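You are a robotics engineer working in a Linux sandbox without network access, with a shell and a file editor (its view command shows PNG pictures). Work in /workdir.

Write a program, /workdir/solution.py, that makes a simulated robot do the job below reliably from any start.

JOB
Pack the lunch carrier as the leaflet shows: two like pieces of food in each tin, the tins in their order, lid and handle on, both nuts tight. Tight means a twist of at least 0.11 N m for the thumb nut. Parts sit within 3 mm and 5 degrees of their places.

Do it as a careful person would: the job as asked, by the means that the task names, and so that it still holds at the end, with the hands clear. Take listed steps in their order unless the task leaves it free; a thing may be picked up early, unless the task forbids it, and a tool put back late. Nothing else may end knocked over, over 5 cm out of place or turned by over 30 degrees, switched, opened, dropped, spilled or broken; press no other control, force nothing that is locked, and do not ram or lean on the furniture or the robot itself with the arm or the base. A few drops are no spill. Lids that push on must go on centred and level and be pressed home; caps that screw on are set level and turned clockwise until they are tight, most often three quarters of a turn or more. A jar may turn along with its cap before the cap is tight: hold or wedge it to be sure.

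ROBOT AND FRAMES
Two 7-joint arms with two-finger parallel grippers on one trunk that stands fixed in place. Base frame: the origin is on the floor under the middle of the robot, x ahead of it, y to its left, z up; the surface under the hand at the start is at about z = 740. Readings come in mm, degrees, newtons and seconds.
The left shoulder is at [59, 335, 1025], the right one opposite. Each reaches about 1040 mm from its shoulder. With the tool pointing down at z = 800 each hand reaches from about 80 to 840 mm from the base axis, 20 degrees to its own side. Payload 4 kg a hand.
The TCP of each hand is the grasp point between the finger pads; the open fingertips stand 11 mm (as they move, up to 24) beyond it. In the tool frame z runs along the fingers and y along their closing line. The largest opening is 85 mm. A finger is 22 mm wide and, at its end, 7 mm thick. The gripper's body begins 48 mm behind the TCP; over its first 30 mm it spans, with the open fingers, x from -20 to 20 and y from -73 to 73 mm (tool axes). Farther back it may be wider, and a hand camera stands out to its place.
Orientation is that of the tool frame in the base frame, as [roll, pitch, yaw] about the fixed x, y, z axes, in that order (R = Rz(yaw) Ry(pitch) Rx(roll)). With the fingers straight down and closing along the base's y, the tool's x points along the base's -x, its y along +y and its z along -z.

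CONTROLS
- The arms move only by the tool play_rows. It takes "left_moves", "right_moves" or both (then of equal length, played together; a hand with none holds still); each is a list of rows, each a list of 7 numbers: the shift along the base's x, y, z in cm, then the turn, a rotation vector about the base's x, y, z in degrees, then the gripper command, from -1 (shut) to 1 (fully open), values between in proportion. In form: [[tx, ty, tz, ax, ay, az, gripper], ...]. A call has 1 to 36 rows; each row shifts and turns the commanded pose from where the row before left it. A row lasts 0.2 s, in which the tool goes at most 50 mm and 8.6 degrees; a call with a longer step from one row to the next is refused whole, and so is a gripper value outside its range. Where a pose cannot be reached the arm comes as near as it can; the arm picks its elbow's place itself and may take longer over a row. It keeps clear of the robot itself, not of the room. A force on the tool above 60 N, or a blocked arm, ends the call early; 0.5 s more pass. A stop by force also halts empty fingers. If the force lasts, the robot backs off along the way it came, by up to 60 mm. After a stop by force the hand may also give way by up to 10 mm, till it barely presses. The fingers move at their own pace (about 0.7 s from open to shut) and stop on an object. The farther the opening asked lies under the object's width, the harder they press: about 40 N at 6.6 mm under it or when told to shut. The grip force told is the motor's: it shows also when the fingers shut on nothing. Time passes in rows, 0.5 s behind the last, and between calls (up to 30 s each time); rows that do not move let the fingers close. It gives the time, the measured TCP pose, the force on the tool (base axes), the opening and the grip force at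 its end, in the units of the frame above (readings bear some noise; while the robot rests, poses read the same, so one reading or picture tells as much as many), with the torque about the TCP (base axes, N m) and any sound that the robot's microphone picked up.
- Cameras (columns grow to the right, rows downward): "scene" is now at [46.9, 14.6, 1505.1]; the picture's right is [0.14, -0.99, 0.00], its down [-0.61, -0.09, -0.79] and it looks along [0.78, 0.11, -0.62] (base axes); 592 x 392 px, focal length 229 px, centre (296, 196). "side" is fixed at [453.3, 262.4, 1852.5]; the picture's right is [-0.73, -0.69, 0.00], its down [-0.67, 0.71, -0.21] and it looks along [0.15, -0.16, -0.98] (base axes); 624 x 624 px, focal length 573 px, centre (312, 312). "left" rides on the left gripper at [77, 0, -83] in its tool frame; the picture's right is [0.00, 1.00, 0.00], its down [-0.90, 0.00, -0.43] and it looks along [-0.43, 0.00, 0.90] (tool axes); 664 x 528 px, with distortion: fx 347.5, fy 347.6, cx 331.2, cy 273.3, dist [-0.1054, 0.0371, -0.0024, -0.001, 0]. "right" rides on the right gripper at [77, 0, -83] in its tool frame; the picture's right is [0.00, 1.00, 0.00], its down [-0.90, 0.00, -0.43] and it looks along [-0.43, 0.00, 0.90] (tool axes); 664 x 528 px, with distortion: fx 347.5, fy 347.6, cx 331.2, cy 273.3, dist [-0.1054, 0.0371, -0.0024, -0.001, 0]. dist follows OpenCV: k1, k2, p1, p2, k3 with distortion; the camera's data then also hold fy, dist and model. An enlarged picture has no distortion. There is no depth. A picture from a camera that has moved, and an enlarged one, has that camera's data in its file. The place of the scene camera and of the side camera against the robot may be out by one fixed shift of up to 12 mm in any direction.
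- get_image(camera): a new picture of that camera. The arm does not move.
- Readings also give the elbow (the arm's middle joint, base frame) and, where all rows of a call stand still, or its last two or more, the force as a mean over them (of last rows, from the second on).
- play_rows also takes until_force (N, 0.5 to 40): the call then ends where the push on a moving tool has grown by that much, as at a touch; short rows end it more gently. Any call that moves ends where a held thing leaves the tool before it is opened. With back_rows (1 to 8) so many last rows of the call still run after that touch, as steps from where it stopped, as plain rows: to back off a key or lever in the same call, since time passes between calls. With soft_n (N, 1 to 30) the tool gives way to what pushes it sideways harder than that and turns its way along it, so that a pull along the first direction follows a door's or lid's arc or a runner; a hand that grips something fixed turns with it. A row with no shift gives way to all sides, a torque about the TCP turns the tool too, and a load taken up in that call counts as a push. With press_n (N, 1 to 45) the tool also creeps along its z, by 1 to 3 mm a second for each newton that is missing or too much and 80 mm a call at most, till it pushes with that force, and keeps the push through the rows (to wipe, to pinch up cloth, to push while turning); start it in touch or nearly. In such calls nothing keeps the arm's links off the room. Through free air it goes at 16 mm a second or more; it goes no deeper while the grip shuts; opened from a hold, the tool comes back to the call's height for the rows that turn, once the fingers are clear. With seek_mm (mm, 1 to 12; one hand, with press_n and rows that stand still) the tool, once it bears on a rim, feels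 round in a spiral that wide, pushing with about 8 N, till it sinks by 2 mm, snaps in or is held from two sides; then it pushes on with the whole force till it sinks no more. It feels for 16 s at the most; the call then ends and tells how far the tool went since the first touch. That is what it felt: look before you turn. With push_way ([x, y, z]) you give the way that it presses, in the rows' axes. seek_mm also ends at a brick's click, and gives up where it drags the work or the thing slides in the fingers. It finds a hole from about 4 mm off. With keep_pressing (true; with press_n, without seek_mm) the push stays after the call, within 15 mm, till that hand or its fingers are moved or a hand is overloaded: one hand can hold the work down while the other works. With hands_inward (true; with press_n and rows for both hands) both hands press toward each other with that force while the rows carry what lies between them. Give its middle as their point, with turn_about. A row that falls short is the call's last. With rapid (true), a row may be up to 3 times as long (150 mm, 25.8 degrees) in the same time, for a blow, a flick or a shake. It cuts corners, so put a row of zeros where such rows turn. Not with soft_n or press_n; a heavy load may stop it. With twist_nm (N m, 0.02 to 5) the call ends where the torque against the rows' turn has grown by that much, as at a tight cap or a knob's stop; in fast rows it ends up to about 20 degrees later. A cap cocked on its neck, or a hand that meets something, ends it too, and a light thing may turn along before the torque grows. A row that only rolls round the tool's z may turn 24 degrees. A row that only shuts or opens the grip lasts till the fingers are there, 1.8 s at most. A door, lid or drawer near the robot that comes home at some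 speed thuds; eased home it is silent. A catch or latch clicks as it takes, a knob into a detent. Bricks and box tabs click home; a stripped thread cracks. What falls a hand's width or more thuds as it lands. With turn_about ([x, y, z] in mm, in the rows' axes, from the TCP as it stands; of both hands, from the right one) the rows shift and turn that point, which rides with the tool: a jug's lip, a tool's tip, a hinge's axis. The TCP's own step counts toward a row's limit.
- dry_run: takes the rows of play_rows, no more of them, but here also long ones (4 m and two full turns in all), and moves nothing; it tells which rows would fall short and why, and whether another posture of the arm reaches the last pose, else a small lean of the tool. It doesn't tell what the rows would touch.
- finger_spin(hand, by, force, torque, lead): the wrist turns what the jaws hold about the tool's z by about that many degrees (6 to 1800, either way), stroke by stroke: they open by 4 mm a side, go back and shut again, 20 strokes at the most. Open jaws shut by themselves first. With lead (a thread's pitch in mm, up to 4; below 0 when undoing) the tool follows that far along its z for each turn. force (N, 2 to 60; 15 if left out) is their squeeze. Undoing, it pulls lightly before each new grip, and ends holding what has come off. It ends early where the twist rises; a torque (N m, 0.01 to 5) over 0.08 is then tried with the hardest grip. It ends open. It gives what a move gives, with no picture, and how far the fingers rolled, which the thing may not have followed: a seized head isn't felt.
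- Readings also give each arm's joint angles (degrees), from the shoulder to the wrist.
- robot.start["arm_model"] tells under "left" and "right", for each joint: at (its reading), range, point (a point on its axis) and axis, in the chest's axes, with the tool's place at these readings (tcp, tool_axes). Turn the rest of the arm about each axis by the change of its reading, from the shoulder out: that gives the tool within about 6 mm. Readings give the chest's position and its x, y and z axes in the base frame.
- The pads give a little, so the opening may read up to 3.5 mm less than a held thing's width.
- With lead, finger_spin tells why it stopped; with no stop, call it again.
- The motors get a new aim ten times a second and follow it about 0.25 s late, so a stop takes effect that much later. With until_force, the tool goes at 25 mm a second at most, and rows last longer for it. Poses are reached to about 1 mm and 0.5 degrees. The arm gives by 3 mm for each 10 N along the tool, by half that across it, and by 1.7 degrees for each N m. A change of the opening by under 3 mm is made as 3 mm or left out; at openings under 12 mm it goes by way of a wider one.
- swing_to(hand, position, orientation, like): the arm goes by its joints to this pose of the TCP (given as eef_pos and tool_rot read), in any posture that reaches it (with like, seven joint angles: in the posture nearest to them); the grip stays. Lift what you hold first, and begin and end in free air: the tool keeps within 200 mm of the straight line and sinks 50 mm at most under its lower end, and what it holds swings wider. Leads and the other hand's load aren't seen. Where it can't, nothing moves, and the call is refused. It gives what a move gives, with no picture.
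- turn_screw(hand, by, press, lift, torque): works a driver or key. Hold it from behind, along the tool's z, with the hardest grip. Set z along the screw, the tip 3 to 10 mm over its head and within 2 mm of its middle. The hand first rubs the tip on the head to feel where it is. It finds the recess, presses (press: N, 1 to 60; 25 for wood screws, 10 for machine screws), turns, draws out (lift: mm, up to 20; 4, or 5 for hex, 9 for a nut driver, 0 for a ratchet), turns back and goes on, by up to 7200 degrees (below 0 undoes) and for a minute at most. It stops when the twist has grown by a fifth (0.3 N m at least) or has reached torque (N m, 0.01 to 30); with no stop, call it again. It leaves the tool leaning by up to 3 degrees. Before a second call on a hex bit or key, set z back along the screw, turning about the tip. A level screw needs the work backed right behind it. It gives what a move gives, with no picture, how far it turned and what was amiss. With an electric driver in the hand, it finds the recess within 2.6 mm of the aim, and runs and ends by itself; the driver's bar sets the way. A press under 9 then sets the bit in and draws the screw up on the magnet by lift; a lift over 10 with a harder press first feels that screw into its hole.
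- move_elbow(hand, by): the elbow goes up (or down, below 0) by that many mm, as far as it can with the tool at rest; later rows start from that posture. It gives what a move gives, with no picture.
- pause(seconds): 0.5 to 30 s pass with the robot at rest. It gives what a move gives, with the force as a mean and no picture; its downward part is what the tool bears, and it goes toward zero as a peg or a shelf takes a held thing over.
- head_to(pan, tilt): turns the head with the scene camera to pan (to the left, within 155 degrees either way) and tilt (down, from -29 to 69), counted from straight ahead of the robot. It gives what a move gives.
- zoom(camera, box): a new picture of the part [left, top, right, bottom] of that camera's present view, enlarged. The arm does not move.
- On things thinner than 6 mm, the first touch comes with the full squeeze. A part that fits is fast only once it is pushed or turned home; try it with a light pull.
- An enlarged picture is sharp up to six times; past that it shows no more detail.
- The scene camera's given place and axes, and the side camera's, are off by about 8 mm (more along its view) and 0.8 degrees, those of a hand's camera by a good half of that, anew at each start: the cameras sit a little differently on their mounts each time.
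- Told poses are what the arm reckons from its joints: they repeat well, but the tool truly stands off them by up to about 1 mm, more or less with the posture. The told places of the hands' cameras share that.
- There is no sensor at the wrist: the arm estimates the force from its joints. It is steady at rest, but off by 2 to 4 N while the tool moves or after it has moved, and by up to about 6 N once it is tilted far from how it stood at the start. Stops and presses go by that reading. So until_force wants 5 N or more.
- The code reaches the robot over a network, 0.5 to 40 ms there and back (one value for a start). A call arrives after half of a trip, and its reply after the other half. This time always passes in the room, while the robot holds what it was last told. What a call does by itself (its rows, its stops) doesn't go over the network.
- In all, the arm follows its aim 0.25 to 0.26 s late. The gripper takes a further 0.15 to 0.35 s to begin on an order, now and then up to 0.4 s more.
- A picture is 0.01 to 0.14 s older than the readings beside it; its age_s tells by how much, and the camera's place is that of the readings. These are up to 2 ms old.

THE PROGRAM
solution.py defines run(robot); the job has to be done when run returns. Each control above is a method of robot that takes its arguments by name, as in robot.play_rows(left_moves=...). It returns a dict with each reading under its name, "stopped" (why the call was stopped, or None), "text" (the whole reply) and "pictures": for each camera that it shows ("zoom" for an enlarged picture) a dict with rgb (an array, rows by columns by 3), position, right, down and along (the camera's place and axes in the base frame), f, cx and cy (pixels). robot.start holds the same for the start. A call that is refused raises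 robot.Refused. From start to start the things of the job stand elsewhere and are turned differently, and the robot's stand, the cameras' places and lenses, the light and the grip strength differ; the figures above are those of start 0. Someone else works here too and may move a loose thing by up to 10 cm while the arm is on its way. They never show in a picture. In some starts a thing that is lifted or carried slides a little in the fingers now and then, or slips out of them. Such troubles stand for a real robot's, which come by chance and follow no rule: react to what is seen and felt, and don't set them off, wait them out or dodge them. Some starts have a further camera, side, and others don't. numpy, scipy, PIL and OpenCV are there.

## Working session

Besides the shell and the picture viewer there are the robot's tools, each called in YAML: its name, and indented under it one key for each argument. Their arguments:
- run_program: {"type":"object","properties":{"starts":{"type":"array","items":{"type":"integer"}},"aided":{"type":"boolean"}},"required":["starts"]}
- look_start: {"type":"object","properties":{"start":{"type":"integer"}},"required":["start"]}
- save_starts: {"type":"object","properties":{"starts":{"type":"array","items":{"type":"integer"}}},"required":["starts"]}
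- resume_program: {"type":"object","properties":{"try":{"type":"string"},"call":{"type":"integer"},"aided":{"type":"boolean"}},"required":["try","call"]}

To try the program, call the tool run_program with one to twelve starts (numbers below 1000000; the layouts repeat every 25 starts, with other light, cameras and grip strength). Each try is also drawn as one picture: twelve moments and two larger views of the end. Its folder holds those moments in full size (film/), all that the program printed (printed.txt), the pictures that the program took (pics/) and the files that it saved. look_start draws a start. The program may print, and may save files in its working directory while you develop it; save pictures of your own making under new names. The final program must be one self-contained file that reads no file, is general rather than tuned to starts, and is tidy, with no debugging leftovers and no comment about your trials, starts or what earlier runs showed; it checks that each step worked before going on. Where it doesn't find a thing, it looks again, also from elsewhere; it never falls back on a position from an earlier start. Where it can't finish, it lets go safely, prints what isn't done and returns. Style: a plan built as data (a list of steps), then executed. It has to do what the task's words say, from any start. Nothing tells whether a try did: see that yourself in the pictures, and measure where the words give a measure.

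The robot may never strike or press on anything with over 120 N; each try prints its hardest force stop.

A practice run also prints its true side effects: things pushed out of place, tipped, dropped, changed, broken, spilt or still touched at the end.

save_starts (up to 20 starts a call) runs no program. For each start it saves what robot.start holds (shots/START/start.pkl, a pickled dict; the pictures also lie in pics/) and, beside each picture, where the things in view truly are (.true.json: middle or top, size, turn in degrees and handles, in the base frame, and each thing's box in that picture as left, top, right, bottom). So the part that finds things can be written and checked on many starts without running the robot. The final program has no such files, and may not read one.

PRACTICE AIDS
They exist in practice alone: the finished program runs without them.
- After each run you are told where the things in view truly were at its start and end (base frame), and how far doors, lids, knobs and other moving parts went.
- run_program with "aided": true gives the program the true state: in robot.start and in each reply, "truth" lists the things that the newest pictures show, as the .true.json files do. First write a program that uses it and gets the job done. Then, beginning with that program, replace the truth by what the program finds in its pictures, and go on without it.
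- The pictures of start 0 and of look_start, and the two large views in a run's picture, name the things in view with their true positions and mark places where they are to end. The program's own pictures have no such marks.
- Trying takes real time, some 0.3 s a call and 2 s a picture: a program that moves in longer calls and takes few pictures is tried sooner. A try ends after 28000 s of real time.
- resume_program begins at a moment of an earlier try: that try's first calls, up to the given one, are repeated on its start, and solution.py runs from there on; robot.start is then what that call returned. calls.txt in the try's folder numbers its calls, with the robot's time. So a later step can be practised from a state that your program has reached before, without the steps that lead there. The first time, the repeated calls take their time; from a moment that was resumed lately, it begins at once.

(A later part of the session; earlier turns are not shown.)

```bash
cd /workdir; ls; ls runs | tail -30; wc -l src/*; cat build.sh; cat dev/x_food2.py
```

```text
__pycache__
build.sh
dev
pics
runs
shots
solution.py
src
start0
021_start19
021_start3
022_start0
022_start12
022_start19
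022_start3
023_start1
023_start10
023_start11
023_start2
023_start4
023_start5
023_start6
023_start7
023_start8
023_start9
024_start1
024_start10
024_start2
024_start4
024_start5
024_start6
025_start0
025_start1
025_start10
025_start2
025_start3
025_start4
025_start5
025_start6
   29 src/dev_rec.py
   10 src/dev_survey.py
   30 src/dev_trace.py
   23 src/p0_head.py
   79 src/p1_poses.py
  165 src/p2_shapes.py
  187 src/p3_vision.py
  198 src/p4_arm.py
  332 src/p5_parts.py
  180 src/p6_plan.py
  490 src/p7_job.py
 1723 total
#!/bin/bash
# build.sh [final | N]: N = number of plan steps to run, with tracing
cd /workdir
python3 - "$1" <<'PY'
import sys,glob
parts=[open(f).read().strip('\n') for f in sorted(glob.glob('src/p[0-9]_*.py'))]
s='\n\n\n'.join(parts)+'\n'
if sys.argv[1]!='final': s+=open('src/dev_rec.py').read()+f'_LAST={sys.argv[1] or 99}\n'+open('src/dev_trace.py').read()
open('solution.py','w').write(s)
PY
python3 -m py_compile solution.py; rm -rf __pycache__

def _sweep(p):
    b=p.bench; seen=set()
    k0=int(b.carrier.frame[0,3]*7)
    for count,thing in enumerate([t for t in b.loose if t.kind in FOODS]):
        up=4.4
        def choose():
            o=[]
            for arm in p.arms:
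                g=thing.kind.grips[0]; c,t=way_in(arm,b,thing,g); o.append((c+2*arm.is_parked,arm,g,t))
            return min(o,key=lambda x:x[0])
        try:
            arm,tool=p.approach(thing,choose)
            arm.feel(raised(tool,4),raised(tool,-14),force=5,step=2.5)
            z0=arm.tool[2,3]; tool=raised(tool,z0+up-tool[2,3])
            mode='ABC'[(k0+count+count//3)%3]; rng=np.random.default_rng(count)
            ask={'vine':(38.3,35.5),'kibb':(41,38.7),'bisc':(41,39.6)}[thing.name[:4]][mode!='A']
            arm.move(tool); out=[]
            for i in range(24):
                if mode=='C': arm.set_jaws(43.5)
                ok=arm.set_jaws(ask); g,f=arm.gap,arm.reading('finger_force')
                crash='crash' in arm.link.readings['text']
                s=arm.play([[0,0,8,0,0,0],STILL,[0,0,-8,0,0,0],STILL]); g2,f2=arm.gap,arm.reading('finger_force')
                crash|='crash' in arm.link.readings['text']
                if s: arm.move(tool)
                arm.opening=56
                arm.play([STILL,*arm.rows([tool@pose((0,rng.uniform(-1,1),0))],5,5)])
                out.append((g,f,ok,g2,f2,not s,crash))
                if crash: break
            _log('XX',repr((thing.name[:4],mode,[round(float(v)) for v in place_of(thing.frame)[:2]],out)))
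            arm.move(raised(tool,60))
        except Trouble as e: _log('XX trouble',e); p.recover()
Bench.confirm.__globals__['looks_like0']=looks_like
def looks_like(kind,views,frame):
    ok=looks_like0(kind,views,frame)
    if _sys._getframe(1).f_code.co_name=='confirm':
        if kind.probe is not None and not ok: _log('colour',kind.name,colour_at(views,frame,kind.probe))
        return True
    return ok
PLAN=[PLAN[0],_step(Step('sweep',_sweep))]
```

```bash
cd /workdir; cat src/p0* src/p1* src/p2*
```

```text
"""Packs the three-tier lunch carrier as its leaflet shows.

The hand cameras are calibrated against the robot's own fingers and every part is found by
fitting a model of its edges to their pictures. The job is a list of steps (`PLAN`); each step
looks before it acts, checks its result and is tried again if that is not right.
Lengths are in mm, angles in degrees and forces in N. A pose is a 4 x 4 matrix.
"""
from contextlib import suppress
from dataclasses import dataclass
from itertools import product
from typing import Callable

import cv2
import numpy as np
from numpy.linalg import inv, norm
from scipy.spatial import Delaunay, cKDTree
from scipy.spatial.transform import Rotation


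class Trouble(Exception):
    """A step did not go as it should."""


# ---------------------------------------------------------------------------------- poses

def pose(position=(0, 0, 0), turn=(0, 0, 0)):
    """The pose, or array of poses, with this position and rotation vector."""
    position, turn = np.broadcast_arrays(np.asarray(position, float), np.asarray(turn, float))
    rotations = Rotation.from_rotvec(np.radians(turn).reshape(-1, 3)).as_matrix()
    result = np.zeros(position.shape[:-1] + (4, 4))
    result[..., :3, :3] = rotations.reshape(position.shape[:-1] + (3, 3))
    result[..., :3, 3] = position
    result[..., 3, 3] = 1
    return result


def spin(angles):
    """Turns about z."""
    return pose(turn=np.multiply.outer(angles, [0, 0, 1]))


def grid(x=0, y=0, z=0, roll=0, pitch=0, yaw=0):
    """One pose for each combination of these shifts and turns."""
    steps = np.stack(np.meshgrid(x, y, z, roll, pitch, yaw), -1).reshape(-1, 6)
    return pose(steps[:, :3], steps[:, 3:])


def place_of(frame):
    return frame[..., :3, 3]


def turn_of(frame):
    return Rotation.from_matrix(frame[..., :3, :3]).as_rotvec(degrees=True)


def bearing(vector):
    return np.degrees(np.arctan2(vector[..., 1], vector[..., 0]))


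def yaw_of(frame):
    return bearing(frame[..., :3, 0])


def tilt_of(frame):
    return np.degrees(np.arccos(np.minimum(np.abs(frame[..., 2, 2]), 1)))


def wrap(angle, period=360):
    return (angle + period / 2) % period - period / 2


def apart(one, other):
    """The distance between two poses in the ground plan."""
    return norm((place_of(one) - place_of(other))[..., :2], axis=-1)


def carried(frame, points):
    """Points given in a frame, or in each of many frames, as seen from outside it."""
    return points @ frame[..., :3, :3].swapaxes(-1, -2) + frame[..., None, :3, 3]


def raised(frame, height):
    return pose((0, 0, height)) @ frame


def turned(frame, turn, about=None):
    """The pose after a turn in base axes about a point, by default its own origin."""
    about = place_of(frame) if about is None else about
    return pose(about, turn) @ pose(-about) @ frame


def levelled(frame, height=None):
    """The pose set upright, and at this height if one is given."""
    x, y, z = place_of(frame)
    return pose((x, y, z if height is None else height), (0, 0, yaw_of(frame)))


def pointing(position, yaw, tilt=0):
    """A tool pose: fingers down, then tilted about their closing line toward the camera."""
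    return pose(position) @ spin(yaw) @ pose(turn=(0, 180 + tilt, 0))


# ---------------------------------------------------------------------------------- shapes
# A shape lists the edges that show from `eye`, in the part's own frame (origin under its
# middle, x through the rods). A row is: point, tangent, outward normal and shade, which is
# 1 where it is brighter outward, -1 where it is darker and 0 where it may be either.

TABLE = 740
ROD_X, ROD_TOP = 75, 146.5
FRAME_TOP = 7
TIN_RADIUS, TIN_HEIGHT, TIN_FLOOR, EAR_UNDERSIDE = 60.1, 40, 4, 28
LID_SPIGOT, LID_FACE = 6, 10
HANDLE_FOOT, BAR_HEIGHT = 4, 52
NUT_RADIUS, NUT_HEIGHT = 12.4, 16
PLATTER_FLOOR, PLATTER_RIM = 4, 12
SIDES = (1, -1)


def arc(centre, radius, count, shade=0, middle=0, sweep=360):
    angles = np.radians(middle + sweep * ((np.arange(count) + 0.5) / count - 0.5))
    outward = np.c_[np.cos(angles), np.sin(angles), np.zeros(count)]
    return np.c_[centre + radius * outward, np.cross((0, 0, 1), outward), outward,
                 np.full(count, shade)]


def segment(start, end, outward, count, shade=0):
    along = np.subtract(end, start)
    points = start + np.outer((np.arange(count) + 0.5) / count, along)
    return np.c_[points, np.tile([*along / norm(along), *outward, shade], (count, 1))]


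def flanks(eye, start, end, radii, count, shade=0):
    """The two sides of a round bar."""
    axis = np.subtract(end, start) / norm(np.subtract(end, start))
    across = np.cross(axis, eye - start)
    across /= norm(across)
    return np.vstack([segment(start + side * radii[0] * across, end + side * radii[1] * across,
                              side * across, count, shade) for side in SIDES])


def contour(eye, profile, count):
    """The outline of a convex turned body with this (radius, height) profile."""
    radii, heights = np.transpose(profile)
    sight = eye - (0, 0, heights.mean())
    across = np.cross(sight, (0.01, 0.02, 1))
    up = np.cross(across, sight)
    ring = arc((0, 0, 0), 1, count)
    outward = np.outer(ring[:, 0], across / norm(across)) + np.outer(ring[:, 1], up / norm(up))
    flat = norm(outward[:, :2], axis=1, keepdims=True)
    widest = np.argmax(flat * radii + outward[:, 2:] * heights, axis=1)
    points = np.c_[outward[:, :2] / flat * radii[widest, None], heights[widest]]
    return np.c_[points, np.cross(sight / norm(sight), outward), outward, np.zeros(count)]


def near_side(edges, eye):
    return edges[np.sum(edges[:, 6:9] * (eye - edges[:, :3]), axis=1) > 0]


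def far_side(edges, eye):
    return edges[np.sum(edges[:, 6:9] * (eye - edges[:, :3]), axis=1) <= 0]


def unhidden(edges, eye, solids):
    """The edges that no upright cylinder (x, y, radius, bottom, top) hides from above."""
    for x, y, radius, bottom, top in solids:
        points, sight = edges[:, :3], eye - edges[:, :3]
        nearest = np.sum(((x, y) - points[:, :2]) * sight[:, :2], axis=1)
        nearest /= np.sum(sight[:, :2] ** 2, axis=1) + 1e-9
        low, high = ((level - points[:, 2]) / sight[:, 2] for level in (bottom, top))
        share = np.clip(nearest, np.maximum(low, 0), high)[:, None]
        miss = norm(points[:, :2] + share * sight[:, :2] - (x, y), axis=1)
        edges = edges[(miss > radius + 1) | (high <= 0)]
    return edges


def lifted(shape, eye, height):
    edges = shape(eye - (0, 0, height))
    edges[:, 2] += height
    return edges


def pads_shape(_eye):
    """The grey strips of the open and the shut pads and the open ones' faces, in the tool frame."""
    edges = []
    for side, (face, tip) in product(SIDES, ((42.45, 10.4), (-1.5, 23.5))):
        inner, outer, root, half = face + 2.2, face + 7.3, tip - 36.3, 10.4
        near, far = side * (inner + 0.8), side * (outer - 0.8)
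        edges += [
            segment((half, side * inner, root + 1), (half, side * inner, tip - 6),
                    (0, -side, 0), 20, -1),
            segment((half, side * outer, root + 1), (half, side * outer, tip - 14),
                    (0, side, 0), 16, -1),
            segment((half, near, root), (half, far, root), (0, 0, -1), 8, -1),
            segment((half, near, tip - 1.95), (half, far, tip - 1.95), (0, 0, 1), 8)]
        if face > 0:
            edges += [
                segment((-half, side * face, root + 2), (-half, side * face, tip - 6),
                        (-1, 0, 0), 20, 1),
                segment((-6, side * face, tip), (6, side * face, tip), (0, 0, 1), 10, 1)]
    return np.vstack(edges)


def tin_shape(eye):
    top, under_rim = (0, 0, TIN_HEIGHT), (0, 0, TIN_HEIGHT - 2)
    ears = [arc((side * ROD_X, 0, 32), *ring) for side in SIDES
            for ring in ((9.55, 18, 0, 90 - 90 * side, 220), (4.1, 12))]
    return np.vstack([
        far_side(arc(top, TIN_RADIUS, 80, 1), eye),
        near_side(arc(top, 57.1, 80, -1), eye), far_side(arc(under_rim, 57.1, 80, -1), eye),
        *[segment((-48, 1.5 * side, 33), (48, 1.5 * side, 33), (0, side, 0), 16, -1)
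          for side in SIDES],
        unhidden(np.vstack(ears), eye, [(0, 0, TIN_RADIUS, 0, TIN_HEIGHT)])])


def rod_shape(eye, side, bottom):
    """A rod from this height up."""
    x = side * ROD_X
    count = int(np.clip((ROD_TOP - bottom) / 3, 8, 20))
    return np.vstack([flanks(eye, (x, 0, bottom), (x, 0, ROD_TOP - 1.5), (2.9, 2.9), count),
                      far_side(arc((x, 0, ROD_TOP), 2.1, 10), eye)])


def frame_shape(eye):
    disc = arc((0, 0, FRAME_TOP - 0.7), 62.5, 90)
    edges = [disc[np.abs(disc[:, 1]) > 12]]
    for side in SIDES:
        edges += [segment((84 * side, -8, 5), (84 * side, 8, 5), (side, 0, 0), 6),
                  rod_shape(eye, side, 25)]
        edges += [segment((65 * side, 10.6 * edge, 5), (82 * side, 10.6 * edge, 5),
                          (0, edge, 0), 6) for edge in SIDES]
    return np.vstack(edges)


def lid_shape(eye):
    rim = unhidden(arc((0, 0, LID_FACE - 0.8), 60, 90), eye, [(0, 0, 11, LID_FACE, 29)])
    return np.vstack([rim, far_side(arc((0, 0, 27.7), 11.1, 24, 1), eye)])


HANDLE_GRIP = [(x, 0, 11, 42 if abs(x) < 30 else HANDLE_FOOT, 62) for x in range(-30, 31, 10)]


def handle_shape(eye):
    feet, upper = [], []
    for side in SIDES:
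        ring = (side * ROD_X, 0, HANDLE_FOOT)
        feet += [arc(ring, 12.55, 24, 0, 90 - 90 * side, 210), arc(ring, 4.05, 12)]
        upper += [flanks(eye, (0, 0, BAR_HEIGHT), (24 * side, 0, BAR_HEIGHT), (9.35, 7.95), 6)]
        for edge in SIDES:
            feet.append(segment((40 * side, 14.85 * edge, HANDLE_FOOT),
                                (65 * side, 14.85 * edge, HANDLE_FOOT), (0, edge, 0), 10))
            x = side * (35.35 + 1.2 * edge)
            upper.append(segment((x, -10, 61.8), (x, 10, 61.8), (side * edge, 0, 0), 7))
            if side * eye[0] > 50:
                upper.append(segment((36.5 * side, 10.7 * edge, 12),
                                     (36.5 * side, 10.7 * edge, 58), (0, edge, 0), 8))
    return np.vstack([unhidden(np.vstack(feet), eye, HANDLE_GRIP), *upper])


def nut_shape(eye):
    top = (0, 0, NUT_HEIGHT)
    return np.vstack([arc(top, NUT_RADIUS, 48), arc(top, 3.25, 16, 1)])


def food_shape(profile):
    return lambda eye: contour(eye, profile, 60)
```

```bash
cd /workdir; cat src/p3* src/p4*
```

```text
# ---------------------------------------------------------------------------------- vision

COARSE, FINE = (3, 2, 1.2, 0.8, 0.8), (2, 1.2, 0.8, 0.8)  # a fit's reach, round by round

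# Colour axes in which the table's grain is faint and any change of hue is strong.
COLOUR_AXES = np.array([[0.47, 0.32, 0.19], [-0.70, 0.10, 1.32], [-0.62, 1.26, -0.62]], np.float32)


def sample(image, pixels):
    pixels = pixels.astype(np.float32)
    return cv2.remap(image, pixels[..., 0], pixels[..., 1], cv2.INTER_LINEAR,
                     borderMode=cv2.BORDER_REPLICATE)


def edge_field(image, blur):
    """For each pixel a vector at twice the angle of its edge, of length 1 at a clear edge."""
    smooth = cv2.GaussianBlur(image, (0, 0), blur)
    dx, dy = (cv2.Sobel(smooth, cv2.CV_32F, *order, scale=blur / 8) for order in ((1, 0), (0, 1)))
    xx, yy, xy = (np.einsum("ijk,ijk->ij", a, b) for a, b in ((dx, dx), (dy, dy), (dx, dy)))
    return np.dstack([xx - yy, 2 * xy]) / (xx + yy + 16)[..., None]


def doubled(normals):
    x, y = normals[..., 0], normals[..., 1]
    return np.stack([x * x - y * y, 2 * x * y], -1)


class View:
    """A picture, the poses of its camera and tool, and which of its pixels are not covered."""

    def __init__(self, picture, camera, tool):
        self.picture, self.camera, self.tool = picture, camera, tool
        self.rgb = picture["rgb"]
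        self.image = cv2.GaussianBlur(cv2.transform(np.float32(self.rgb), COLOUR_AXES), (0, 0), 0.8)
        self.clear = np.zeros(self.rgb.shape[:2], np.uint8)
        self.clear[4:-4, 4:-4] = 1
        self.fields = {}

    def project(self, points):
        local = (points - place_of(self.camera)) @ self.camera[:3, :3]
        depth = np.maximum(local[..., 2], 1)
        x, y = (np.clip(local[..., axis] / depth, -1.6, 1.6) for axis in (0, 1))
        k1, k2, p1, p2, k3 = self.picture["dist"]
        rr = x * x + y * y
        gain = 1 + rr * (k1 + rr * (k2 + rr * k3))
        u = x * gain + 2 * p1 * x * y + p2 * (rr + 2 * x * x)
        v = y * gain + p1 * (rr + 2 * y * y) + 2 * p2 * x * y
        return np.stack([self.picture["cx"] - 0.5 + self.picture["f"] * u,
                         self.picture["cy"] - 0.5 + self.picture["fy"] * v], -1)

    def shows(self, pixels):
        index = np.clip(np.rint(pixels).astype(int), 0, np.array(self.clear.shape[::-1]) - 1)
        return self.clear[index[..., 1], index[..., 0]] > 0

    def cover(self, hulls):
        """Leaves out what lies behind these convex bodies, each given by its corners."""
        for corners in hulls:
            outline = cv2.convexHull(np.int32(np.rint(self.project(corners))))
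            cv2.fillConvexPoly(self.clear, outline, 0)
            cv2.polylines(self.clear, [outline], True, 0, 5)
        return self

    def eye(self, frame):
        return place_of(inv(frame) @ self.camera)

    def scale(self, frame):
        """Pixels for each mm near this frame."""
        return self.picture["f"] / max(norm(self.eye(frame)) * 0.9, 60)

    def colours(self, points):
        pixels = self.project(points)
        return sample(self.rgb, pixels[None])[0][self.shows(pixels)].astype(float)

    def trace(self, frames, edges):
        """Where the edges fall in the picture, and their normals there."""
        pixels = self.project(carried(frames, edges[:, :3]))
        along = self.project(carried(frames, edges[:, :3] + 0.1 * edges[:, 3:6])) - pixels
        return pixels, along[..., ::-1] * (1, -1) / (norm(along, axis=-1, keepdims=True) + 1e-9)

    def support(self, frames, edges, slack):
        """For each frame: the evidence for the edges within `slack` mm, and how many show."""
        blur = float(np.clip(round(0.7 * slack * self.scale(frames[0])), 1, 5))
        if blur not in self.fields:
            self.fields[blur] = edge_field(self.image, blur)
        pixels, normals = self.trace(frames, edges)
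        shown = self.shows(pixels)
        evidence = np.sum(sample(self.fields[blur], pixels) * doubled(normals), axis=-1)
        return np.sum(evidence * shown, axis=-1), np.sum(shown, axis=-1)

    def match(self, frame, edges, reach):
        """How far each edge must move to meet one in the picture, and how the pose moves it."""
        pixels, normals = self.trace(frame, edges)
        outward = self.project(carried(frame, edges[:, :3] + 0.1 * edges[:, 6:9])) - pixels
        normals *= np.where(np.sum(outward * normals, axis=1) < 0, -1, 1)[:, None]
        steps = np.arange(-reach - 1, reach + 1.01, 0.5)
        line = pixels[:, None] + steps[:, None] * normals[:, None]
        sideways = (normals[:, ::-1] * (1, -1))[:, None]
        profile = sum(sample(self.image, line + k * sideways) for k in (-1, 0, 1)) / 3
        slope, steps = profile[:, 2:] - profile[:, :-2], steps[2:-2]
        strength = norm(slope, axis=2)
        before, here, after = strength[:, :-2], strength[:, 1:-1], strength[:, 2:]
        peak = (here >= before) & (here >= after) & (slope[:, 1:-1, 0] * edges[:, 9:] >= 0)
        merit = peak * np.minimum(here, 20 if reach < 6 else 60) * np.exp(-(steps / reach) ** 2)
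        best = np.arange(len(edges)), np.argmax(merit, axis=1)
        bend = np.minimum(before[best] - 2 * here[best] + after[best], -1e-6)
        offsets = steps[best[1]] + 0.25 * (before[best] - after[best]) / bend
        nudges = pose(0.01 * np.eye(6)[:, :3], 0.01 * np.eye(6)[:, 3:])
        moved = self.project(carried(frame @ nudges, edges[:, :3])) - pixels
        found = self.shows(pixels) & (merit[best] > 0) & (here[best] > 2.5)
        return offsets[found], np.sum(moved * normals, axis=-1).T[found] / 0.01


def agreement(shape, views, frames, slack=0.5):
    """For each pose, the share of the shape's edges that the pictures bear out."""
    evidence = shown = 0
    for view in views:
        more, count = view.support(frames, shape(view.eye(frames[len(frames) // 2])), slack)
        evidence, shown = evidence + more, shown + count
    return evidence / np.maximum(shown, max(20, 0.7 * np.max(shown)))


def best_of(shape, views, frames, slack):
    return frames[np.argmax(agreement(shape, views, frames, slack))]


def fit(shape, views, guess, spread, reaches=COARSE):
    """The pose near `guess` that lays the shape on the pictures' edges, and its agreement.

    `spread` is how far the guess may be out, along and about its own three axes.
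    """
    frame, stiffness = guess, np.diag(1 / np.square(spread))
    for reach in reaches:
        pixels = [max(2, reach * view.scale(frame)) for view in views]
        matches = [view.match(frame, shape(view.eye(frame)), span)
                   for view, span in zip(views, pixels)]
        offsets, slopes = (np.concatenate(part) for part in zip(*matches))
        drift = inv(guess) @ frame
        drift = np.r_[place_of(drift), turn_of(drift)]
        step = np.zeros(6)
        for tolerance in max(pixels) / np.array([1, 2, 3, 4, 4]):
            weights = 0.25 / (1 + ((offsets - slopes @ step) / tolerance) ** 2)
            step = np.linalg.solve(slopes.T * weights @ slopes + stiffness,
                                   slopes.T * weights @ offsets - stiffness @ drift)
        frame = frame @ pose(step[:3], step[3:])
    return frame, agreement(shape, views, frame[None])[0]


def settle(shape, views, guess, spread):
    """Like `fit`, but from the best of many poses over the spread's x, y and yaw."""
    x, y, yaw = (step * np.arange(-int(spread[axis]), int(spread[axis]) + 1)
                 for axis, step in ((0, 1.5), (1, 1.5), (5, 1.5)))
    start = best_of(shape, views, guess @ grid(x, y, yaw=yaw), 0.7)
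    return fit(shape, views, start, spread, FINE)


def ground_plan(region, height, cell):
    """Points on a level grid over the region (x from, x to, y from, y to)."""
    x, y = np.meshgrid(np.arange(*region[:2], cell), np.arange(*region[2:], cell))
    return np.dstack([x, y, np.full(x.shape, height)])


def find_rings(views, region, height, radius, count, cell=1.5):
    """The middles of the most likely level circles of this radius at this height."""
    points = ground_plan(np.add(region, np.multiply(radius, (-1, 1, -1, 1))), height, cell)
    evidence = seen = 0
    for view in views:
        pixels = view.project(points)
        shown = view.shows(pixels)
        evidence = evidence + edge_field(sample(view.image, pixels), 0.8) * shown[..., None]
        seen = seen + shown
    evidence = np.float32(evidence / np.maximum(seen, 1)[..., None])
    half = int(radius / cell) + 3
    spokes = np.dstack(np.meshgrid(*[cell * np.arange(-half, half + 1)] * 2))
    distance = norm(spokes, axis=2, keepdims=True) + 1e-9
    template = np.exp(-((distance - radius) / cell) ** 2) * doubled(spokes / distance)
    votes = sum(cv2.filter2D(evidence[..., k], -1, np.float32(template[..., k]),
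                             borderType=cv2.BORDER_CONSTANT) for k in (0, 1))
    peaks = (votes >= cv2.dilate(votes, np.ones((15, 15), np.uint8))) & (votes > 0)
    return points[peaks][np.argsort(-votes[peaks])[:count]]


def colour_at(views, frame, points):
    """The middling colour of these points of a part; black if none of them shows."""
    colours = np.vstack([view.colours(carried(frame, points)) for view in views])
    return np.median(colours, axis=0) + 1 if len(colours) else np.ones(3)


# ---------------------------------------------------------------------------------- arms

SHOULDERS = {"left": np.array([60, 330, 1025]), "right": np.array([60, -330, 1025])}
WRIST_TO_TCP, ARM_REACH = 309.5, 720
TWIST_SPAN = 143
EASY_POSTURE = [0, 25, 0, 85, 0, 70, 0]
FULL_OPENING = 85
STILL = np.zeros(6)
TRAVEL_HEIGHT = TABLE + 260
NOMINAL_MOUNT = pose((77, 0, -82)) @ pose(turn=(0, -25.5, 0)) @ spin(90)


def gripper_boxes(gap):
    """The hand as boxes (low corner, high corner) in the tool frame; the fingers come first."""
    face, tip = gap / 2, 24.3 - 13.3 * (gap / FULL_OPENING) ** 2.3
    finger = np.array([[(-11, face, tip - 38), (11, face + 7.5, tip)],
                       [(-8, face + 7, tip - 32), (8, face + 14, tip - 7)],
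                       [(-13, face, tip - 60), (13, face + 21, tip - 32)],
                       [(-19.5, face + 8, -55), (19.5, face + 32.5, tip - 42)]])
    body = [[(-20, -max(face + 31, 58), -80), (20, max(face + 31, 58), -48)],
            [(-42, -42, -330), (42, 42, -78)],
            [(55, -22, -110), (100, 22, -66)],
            [(-62, -45, -170), (80, 45, -98)]]
    return np.vstack([finger, np.sort(finger * (1, -1, 1), axis=1), body])


def box_corners(box):
    return np.stack(np.meshgrid(*box.T), -1).reshape(-1, 3)


def clearance(tools, gap, obstacles):
    """For each tool pose, the least distance from the hand to the balls (x, y, z, radius)."""
    points = carried(inv(tools), obstacles[:, :3])
    least = np.full(len(tools), np.inf)
    for low, high in gripper_boxes(gap):
        outside = np.maximum(np.maximum(low - points, points - high), 0)
        least = np.minimum(least, np.min(norm(outside, axis=-1) - obstacles[:, 3], axis=-1))
    return least


def lean_and_yaw(tool):
    """A tool's orientation as a yaw about the vertical, followed by a lean away from it."""
    axis = np.cross((0, 0, -1), tool[..., :3, 2])
    lean = axis / (norm(axis, axis=-1, keepdims=True) + 1e-12) * tilt_of(tool)[..., None]
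    return lean, bearing(-(pose(turn=-lean) @ tool)[..., :3, 0])


class Link:
    """The robot and its newest readings."""

    def __init__(self, robot):
        self.robot, self.readings = robot, robot.start

    def call(self, control, **arguments):
        try:
            reply = getattr(self.robot, control)(**arguments)
        except self.robot.Refused as refusal:
            raise Trouble(f"{control} was refused: {refusal}") from refusal
        if "left_eef_pos" in reply:
            self.readings = reply
        return reply


class Arm:
    """One arm with its gripper and camera."""

    def __init__(self, link, side):
        self.link, self.side = link, side
        self.shoulder = SHOULDERS[side]
        self.mount = NOMINAL_MOUNT
        self.opening = FULL_OPENING
        self.is_parked = False
        self.load = None    # the thing that it holds
        self.grip = None    # the tool's pose in that thing's frame, as last measured
        self.anchor = None  # the same, as it was taken or after it last slid

    def reading(self, name):
        return self.link.readings[f"{self.side}_{name}"]

    @property
    def tool(self):
        turn = Rotation.from_euler("xyz", self.reading("tool_rot"), degrees=True)
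        return pose(self.reading("eef_pos"), turn.as_rotvec(degrees=True))

    @property
    def gap(self):
        return self.reading("finger_gap")

    def is_at(self, tool):
        miss = inv(self.tool) @ tool
        return norm(place_of(miss)) < 5 and norm(turn_of(miss)) < 3

    def to_wrist(self, tools):
        return place_of(tools) - WRIST_TO_TCP * tools[..., :3, 2] - self.shoulder

    def overreach(self, tools):
        return norm(self.to_wrist(tools), axis=-1) - ARM_REACH

    def twist(self, tools):
        """The hand's yaw against the arm's own direction; the last joint bounds it."""
        return (lean_and_yaw(tools)[1] - bearing(self.to_wrist(tools))) % 360

    def within_reach(self, tools):
        """The poses, drawn in toward the shoulder at the same height if they lie too far out."""
        wrist = self.to_wrist(tools)
        share = np.sqrt(ARM_REACH ** 2 - wrist[..., 2] ** 2) / norm(wrist[..., :2], axis=-1)
        return pose(np.minimum(share - 1, 0)[..., None] * wrist * (1, 1, 0)) @ tools

    def play(self, rows, **options):
        """Plays rows of (shift, turn) and tells why they were cut short, if they were."""
        grip = 2 * self.opening / FULL_OPENING - 1
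        rows = [[*(float(mm) / 10 for mm in row[:3]), *map(float, row[3:]), grip] for row in rows]
        for first in range(0, len(rows), 36):
            reply = self.link.call("play_rows", **{f"{self.side}_moves": rows[first:first + 36]},
                                   **options)
            if reply["stopped"]:
                return reply["stopped"]
        return None

    def rows(self, targets, step, turn):
        """Rows along straight lines, turning the way round that the last joint allows."""
        rows = []
        for start, end in zip((self.tool, *targets), targets):
            (lean, yaw), (end_lean, end_yaw) = lean_and_yaw(start), lean_and_yaw(end)
            swing = end_yaw - yaw
            swing += 360 * round((self.twist(end) - self.twist(start) - swing) / 360)
            shift = place_of(end) - place_of(start)
            count = int(max(norm(shift) / step, np.hypot(swing, norm(end_lean - lean)) / turn)) + 1
            share = np.linspace(0, 1, count + 1)
            path = pose(turn=lean + np.outer(share, end_lean - lean)) @ spin(yaw + swing * share)
            rows += [[*shift / count, *change] for change in turn_of(path[1:] @ inv(path[:-1]))]
        return rows

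    def move(self, *targets, step=45, turn=7.5):
        """Goes through free air from pose to pose."""
        for poses in (targets, targets[-1:]):
            stopped = self.play([*self.rows(poses, step, turn), STILL])
            if stopped:
                raise Trouble(f"the {self.side} arm {stopped}")
            if self.is_at(targets[-1]):
                return
        raise Trouble(f"the {self.side} arm fell short")

    def ladder(self, tool, height):
        """Poses from this one up to a height, as straight as the arm's reach allows."""
        top = max(height - tool[2, 3], 0)
        rises = [rise for rise in (45, 120) if rise < top - 20] + [top]
        return [self.within_reach(raised(tool, rise)) for rise in rises]

    def rise(self):
        if self.tool[2, 3] < TRAVEL_HEIGHT - 5:
            self.move(*self.ladder(self.tool, TRAVEL_HEIGHT))

    def travel(self, target, height=TRAVEL_HEIGHT):
        """Goes up, across at this height and down to a pose."""
        up, down = self.ladder(self.tool, height), self.ladder(target, height)[::-1]
        self.move(*up, up[-1], down[0], *down, target)

    def feel(self, *targets, force, step=4):
        """Goes slowly from pose to pose and tells whether it met something on the way."""
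        return bool(self.play(self.rows(targets, step, 2), until_force=force))

    def set_jaws(self, opening):
        """Tells whether the fingers went all their way."""
        self.opening = opening
        return not self.play([STILL, STILL])

    def swing(self, target):
        """Goes to a pose by the joints, into the arm's easiest posture."""
        angles = Rotation.from_matrix(target[:3, :3]).as_euler("xyz", degrees=True)
        self.link.call("swing_to", hand=self.side, position=place_of(target).tolist(),
                       orientation=angles.tolist(), like=EASY_POSTURE)

    def snap(self):
        """A picture with its tool pose; the picture's axes tell that more finely."""
        picture = self.link.call("get_image", camera=self.side)["pictures"][self.side]
        axes = np.transpose([picture["right"], picture["down"], picture["along"]])
        turn = Rotation.from_matrix(axes @ NOMINAL_MOUNT[:3, :3].T).as_rotvec(degrees=True)
        return picture, pose(self.reading("eef_pos"), turn), self.gap

    def view(self, snapshot=None):
        picture, tool, gap = snapshot or self.snap()
        fingers = [carried(tool, box_corners(box)) for box in gripper_boxes(gap)[:-3]]
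        return View(picture, tool @ self.mount, tool).cover(fingers)

    def calibrate(self, snapshots):
        """Finds how the camera sits on the hand from pictures of the open and shut fingers."""
        middle = [box_corners(np.array([(-25, -22, -45), (25, 22, 40)]))]
        outside = [middle[0] + (0, 46 * side, 0) for side in SIDES]
        views = [View(picture, NOMINAL_MOUNT, None).cover(middle if gap > 40 else outside)
                 for picture, _, gap in snapshots]
        frame = best_of(pads_shape, views, grid(*[np.arange(-9, 9.1, 1.5)] * 3), 1.2)
        frame, quality = fit(pads_shape, views, frame, (9, 9, 9, 1, 1, 1), (1.5, 1, 0.7, 0.5, 0.5))
        if quality < 0.4:
            raise Trouble(f"the {self.side} camera does not show its fingers clearly")
        self.mount = inv(frame) @ NOMINAL_MOUNT
```

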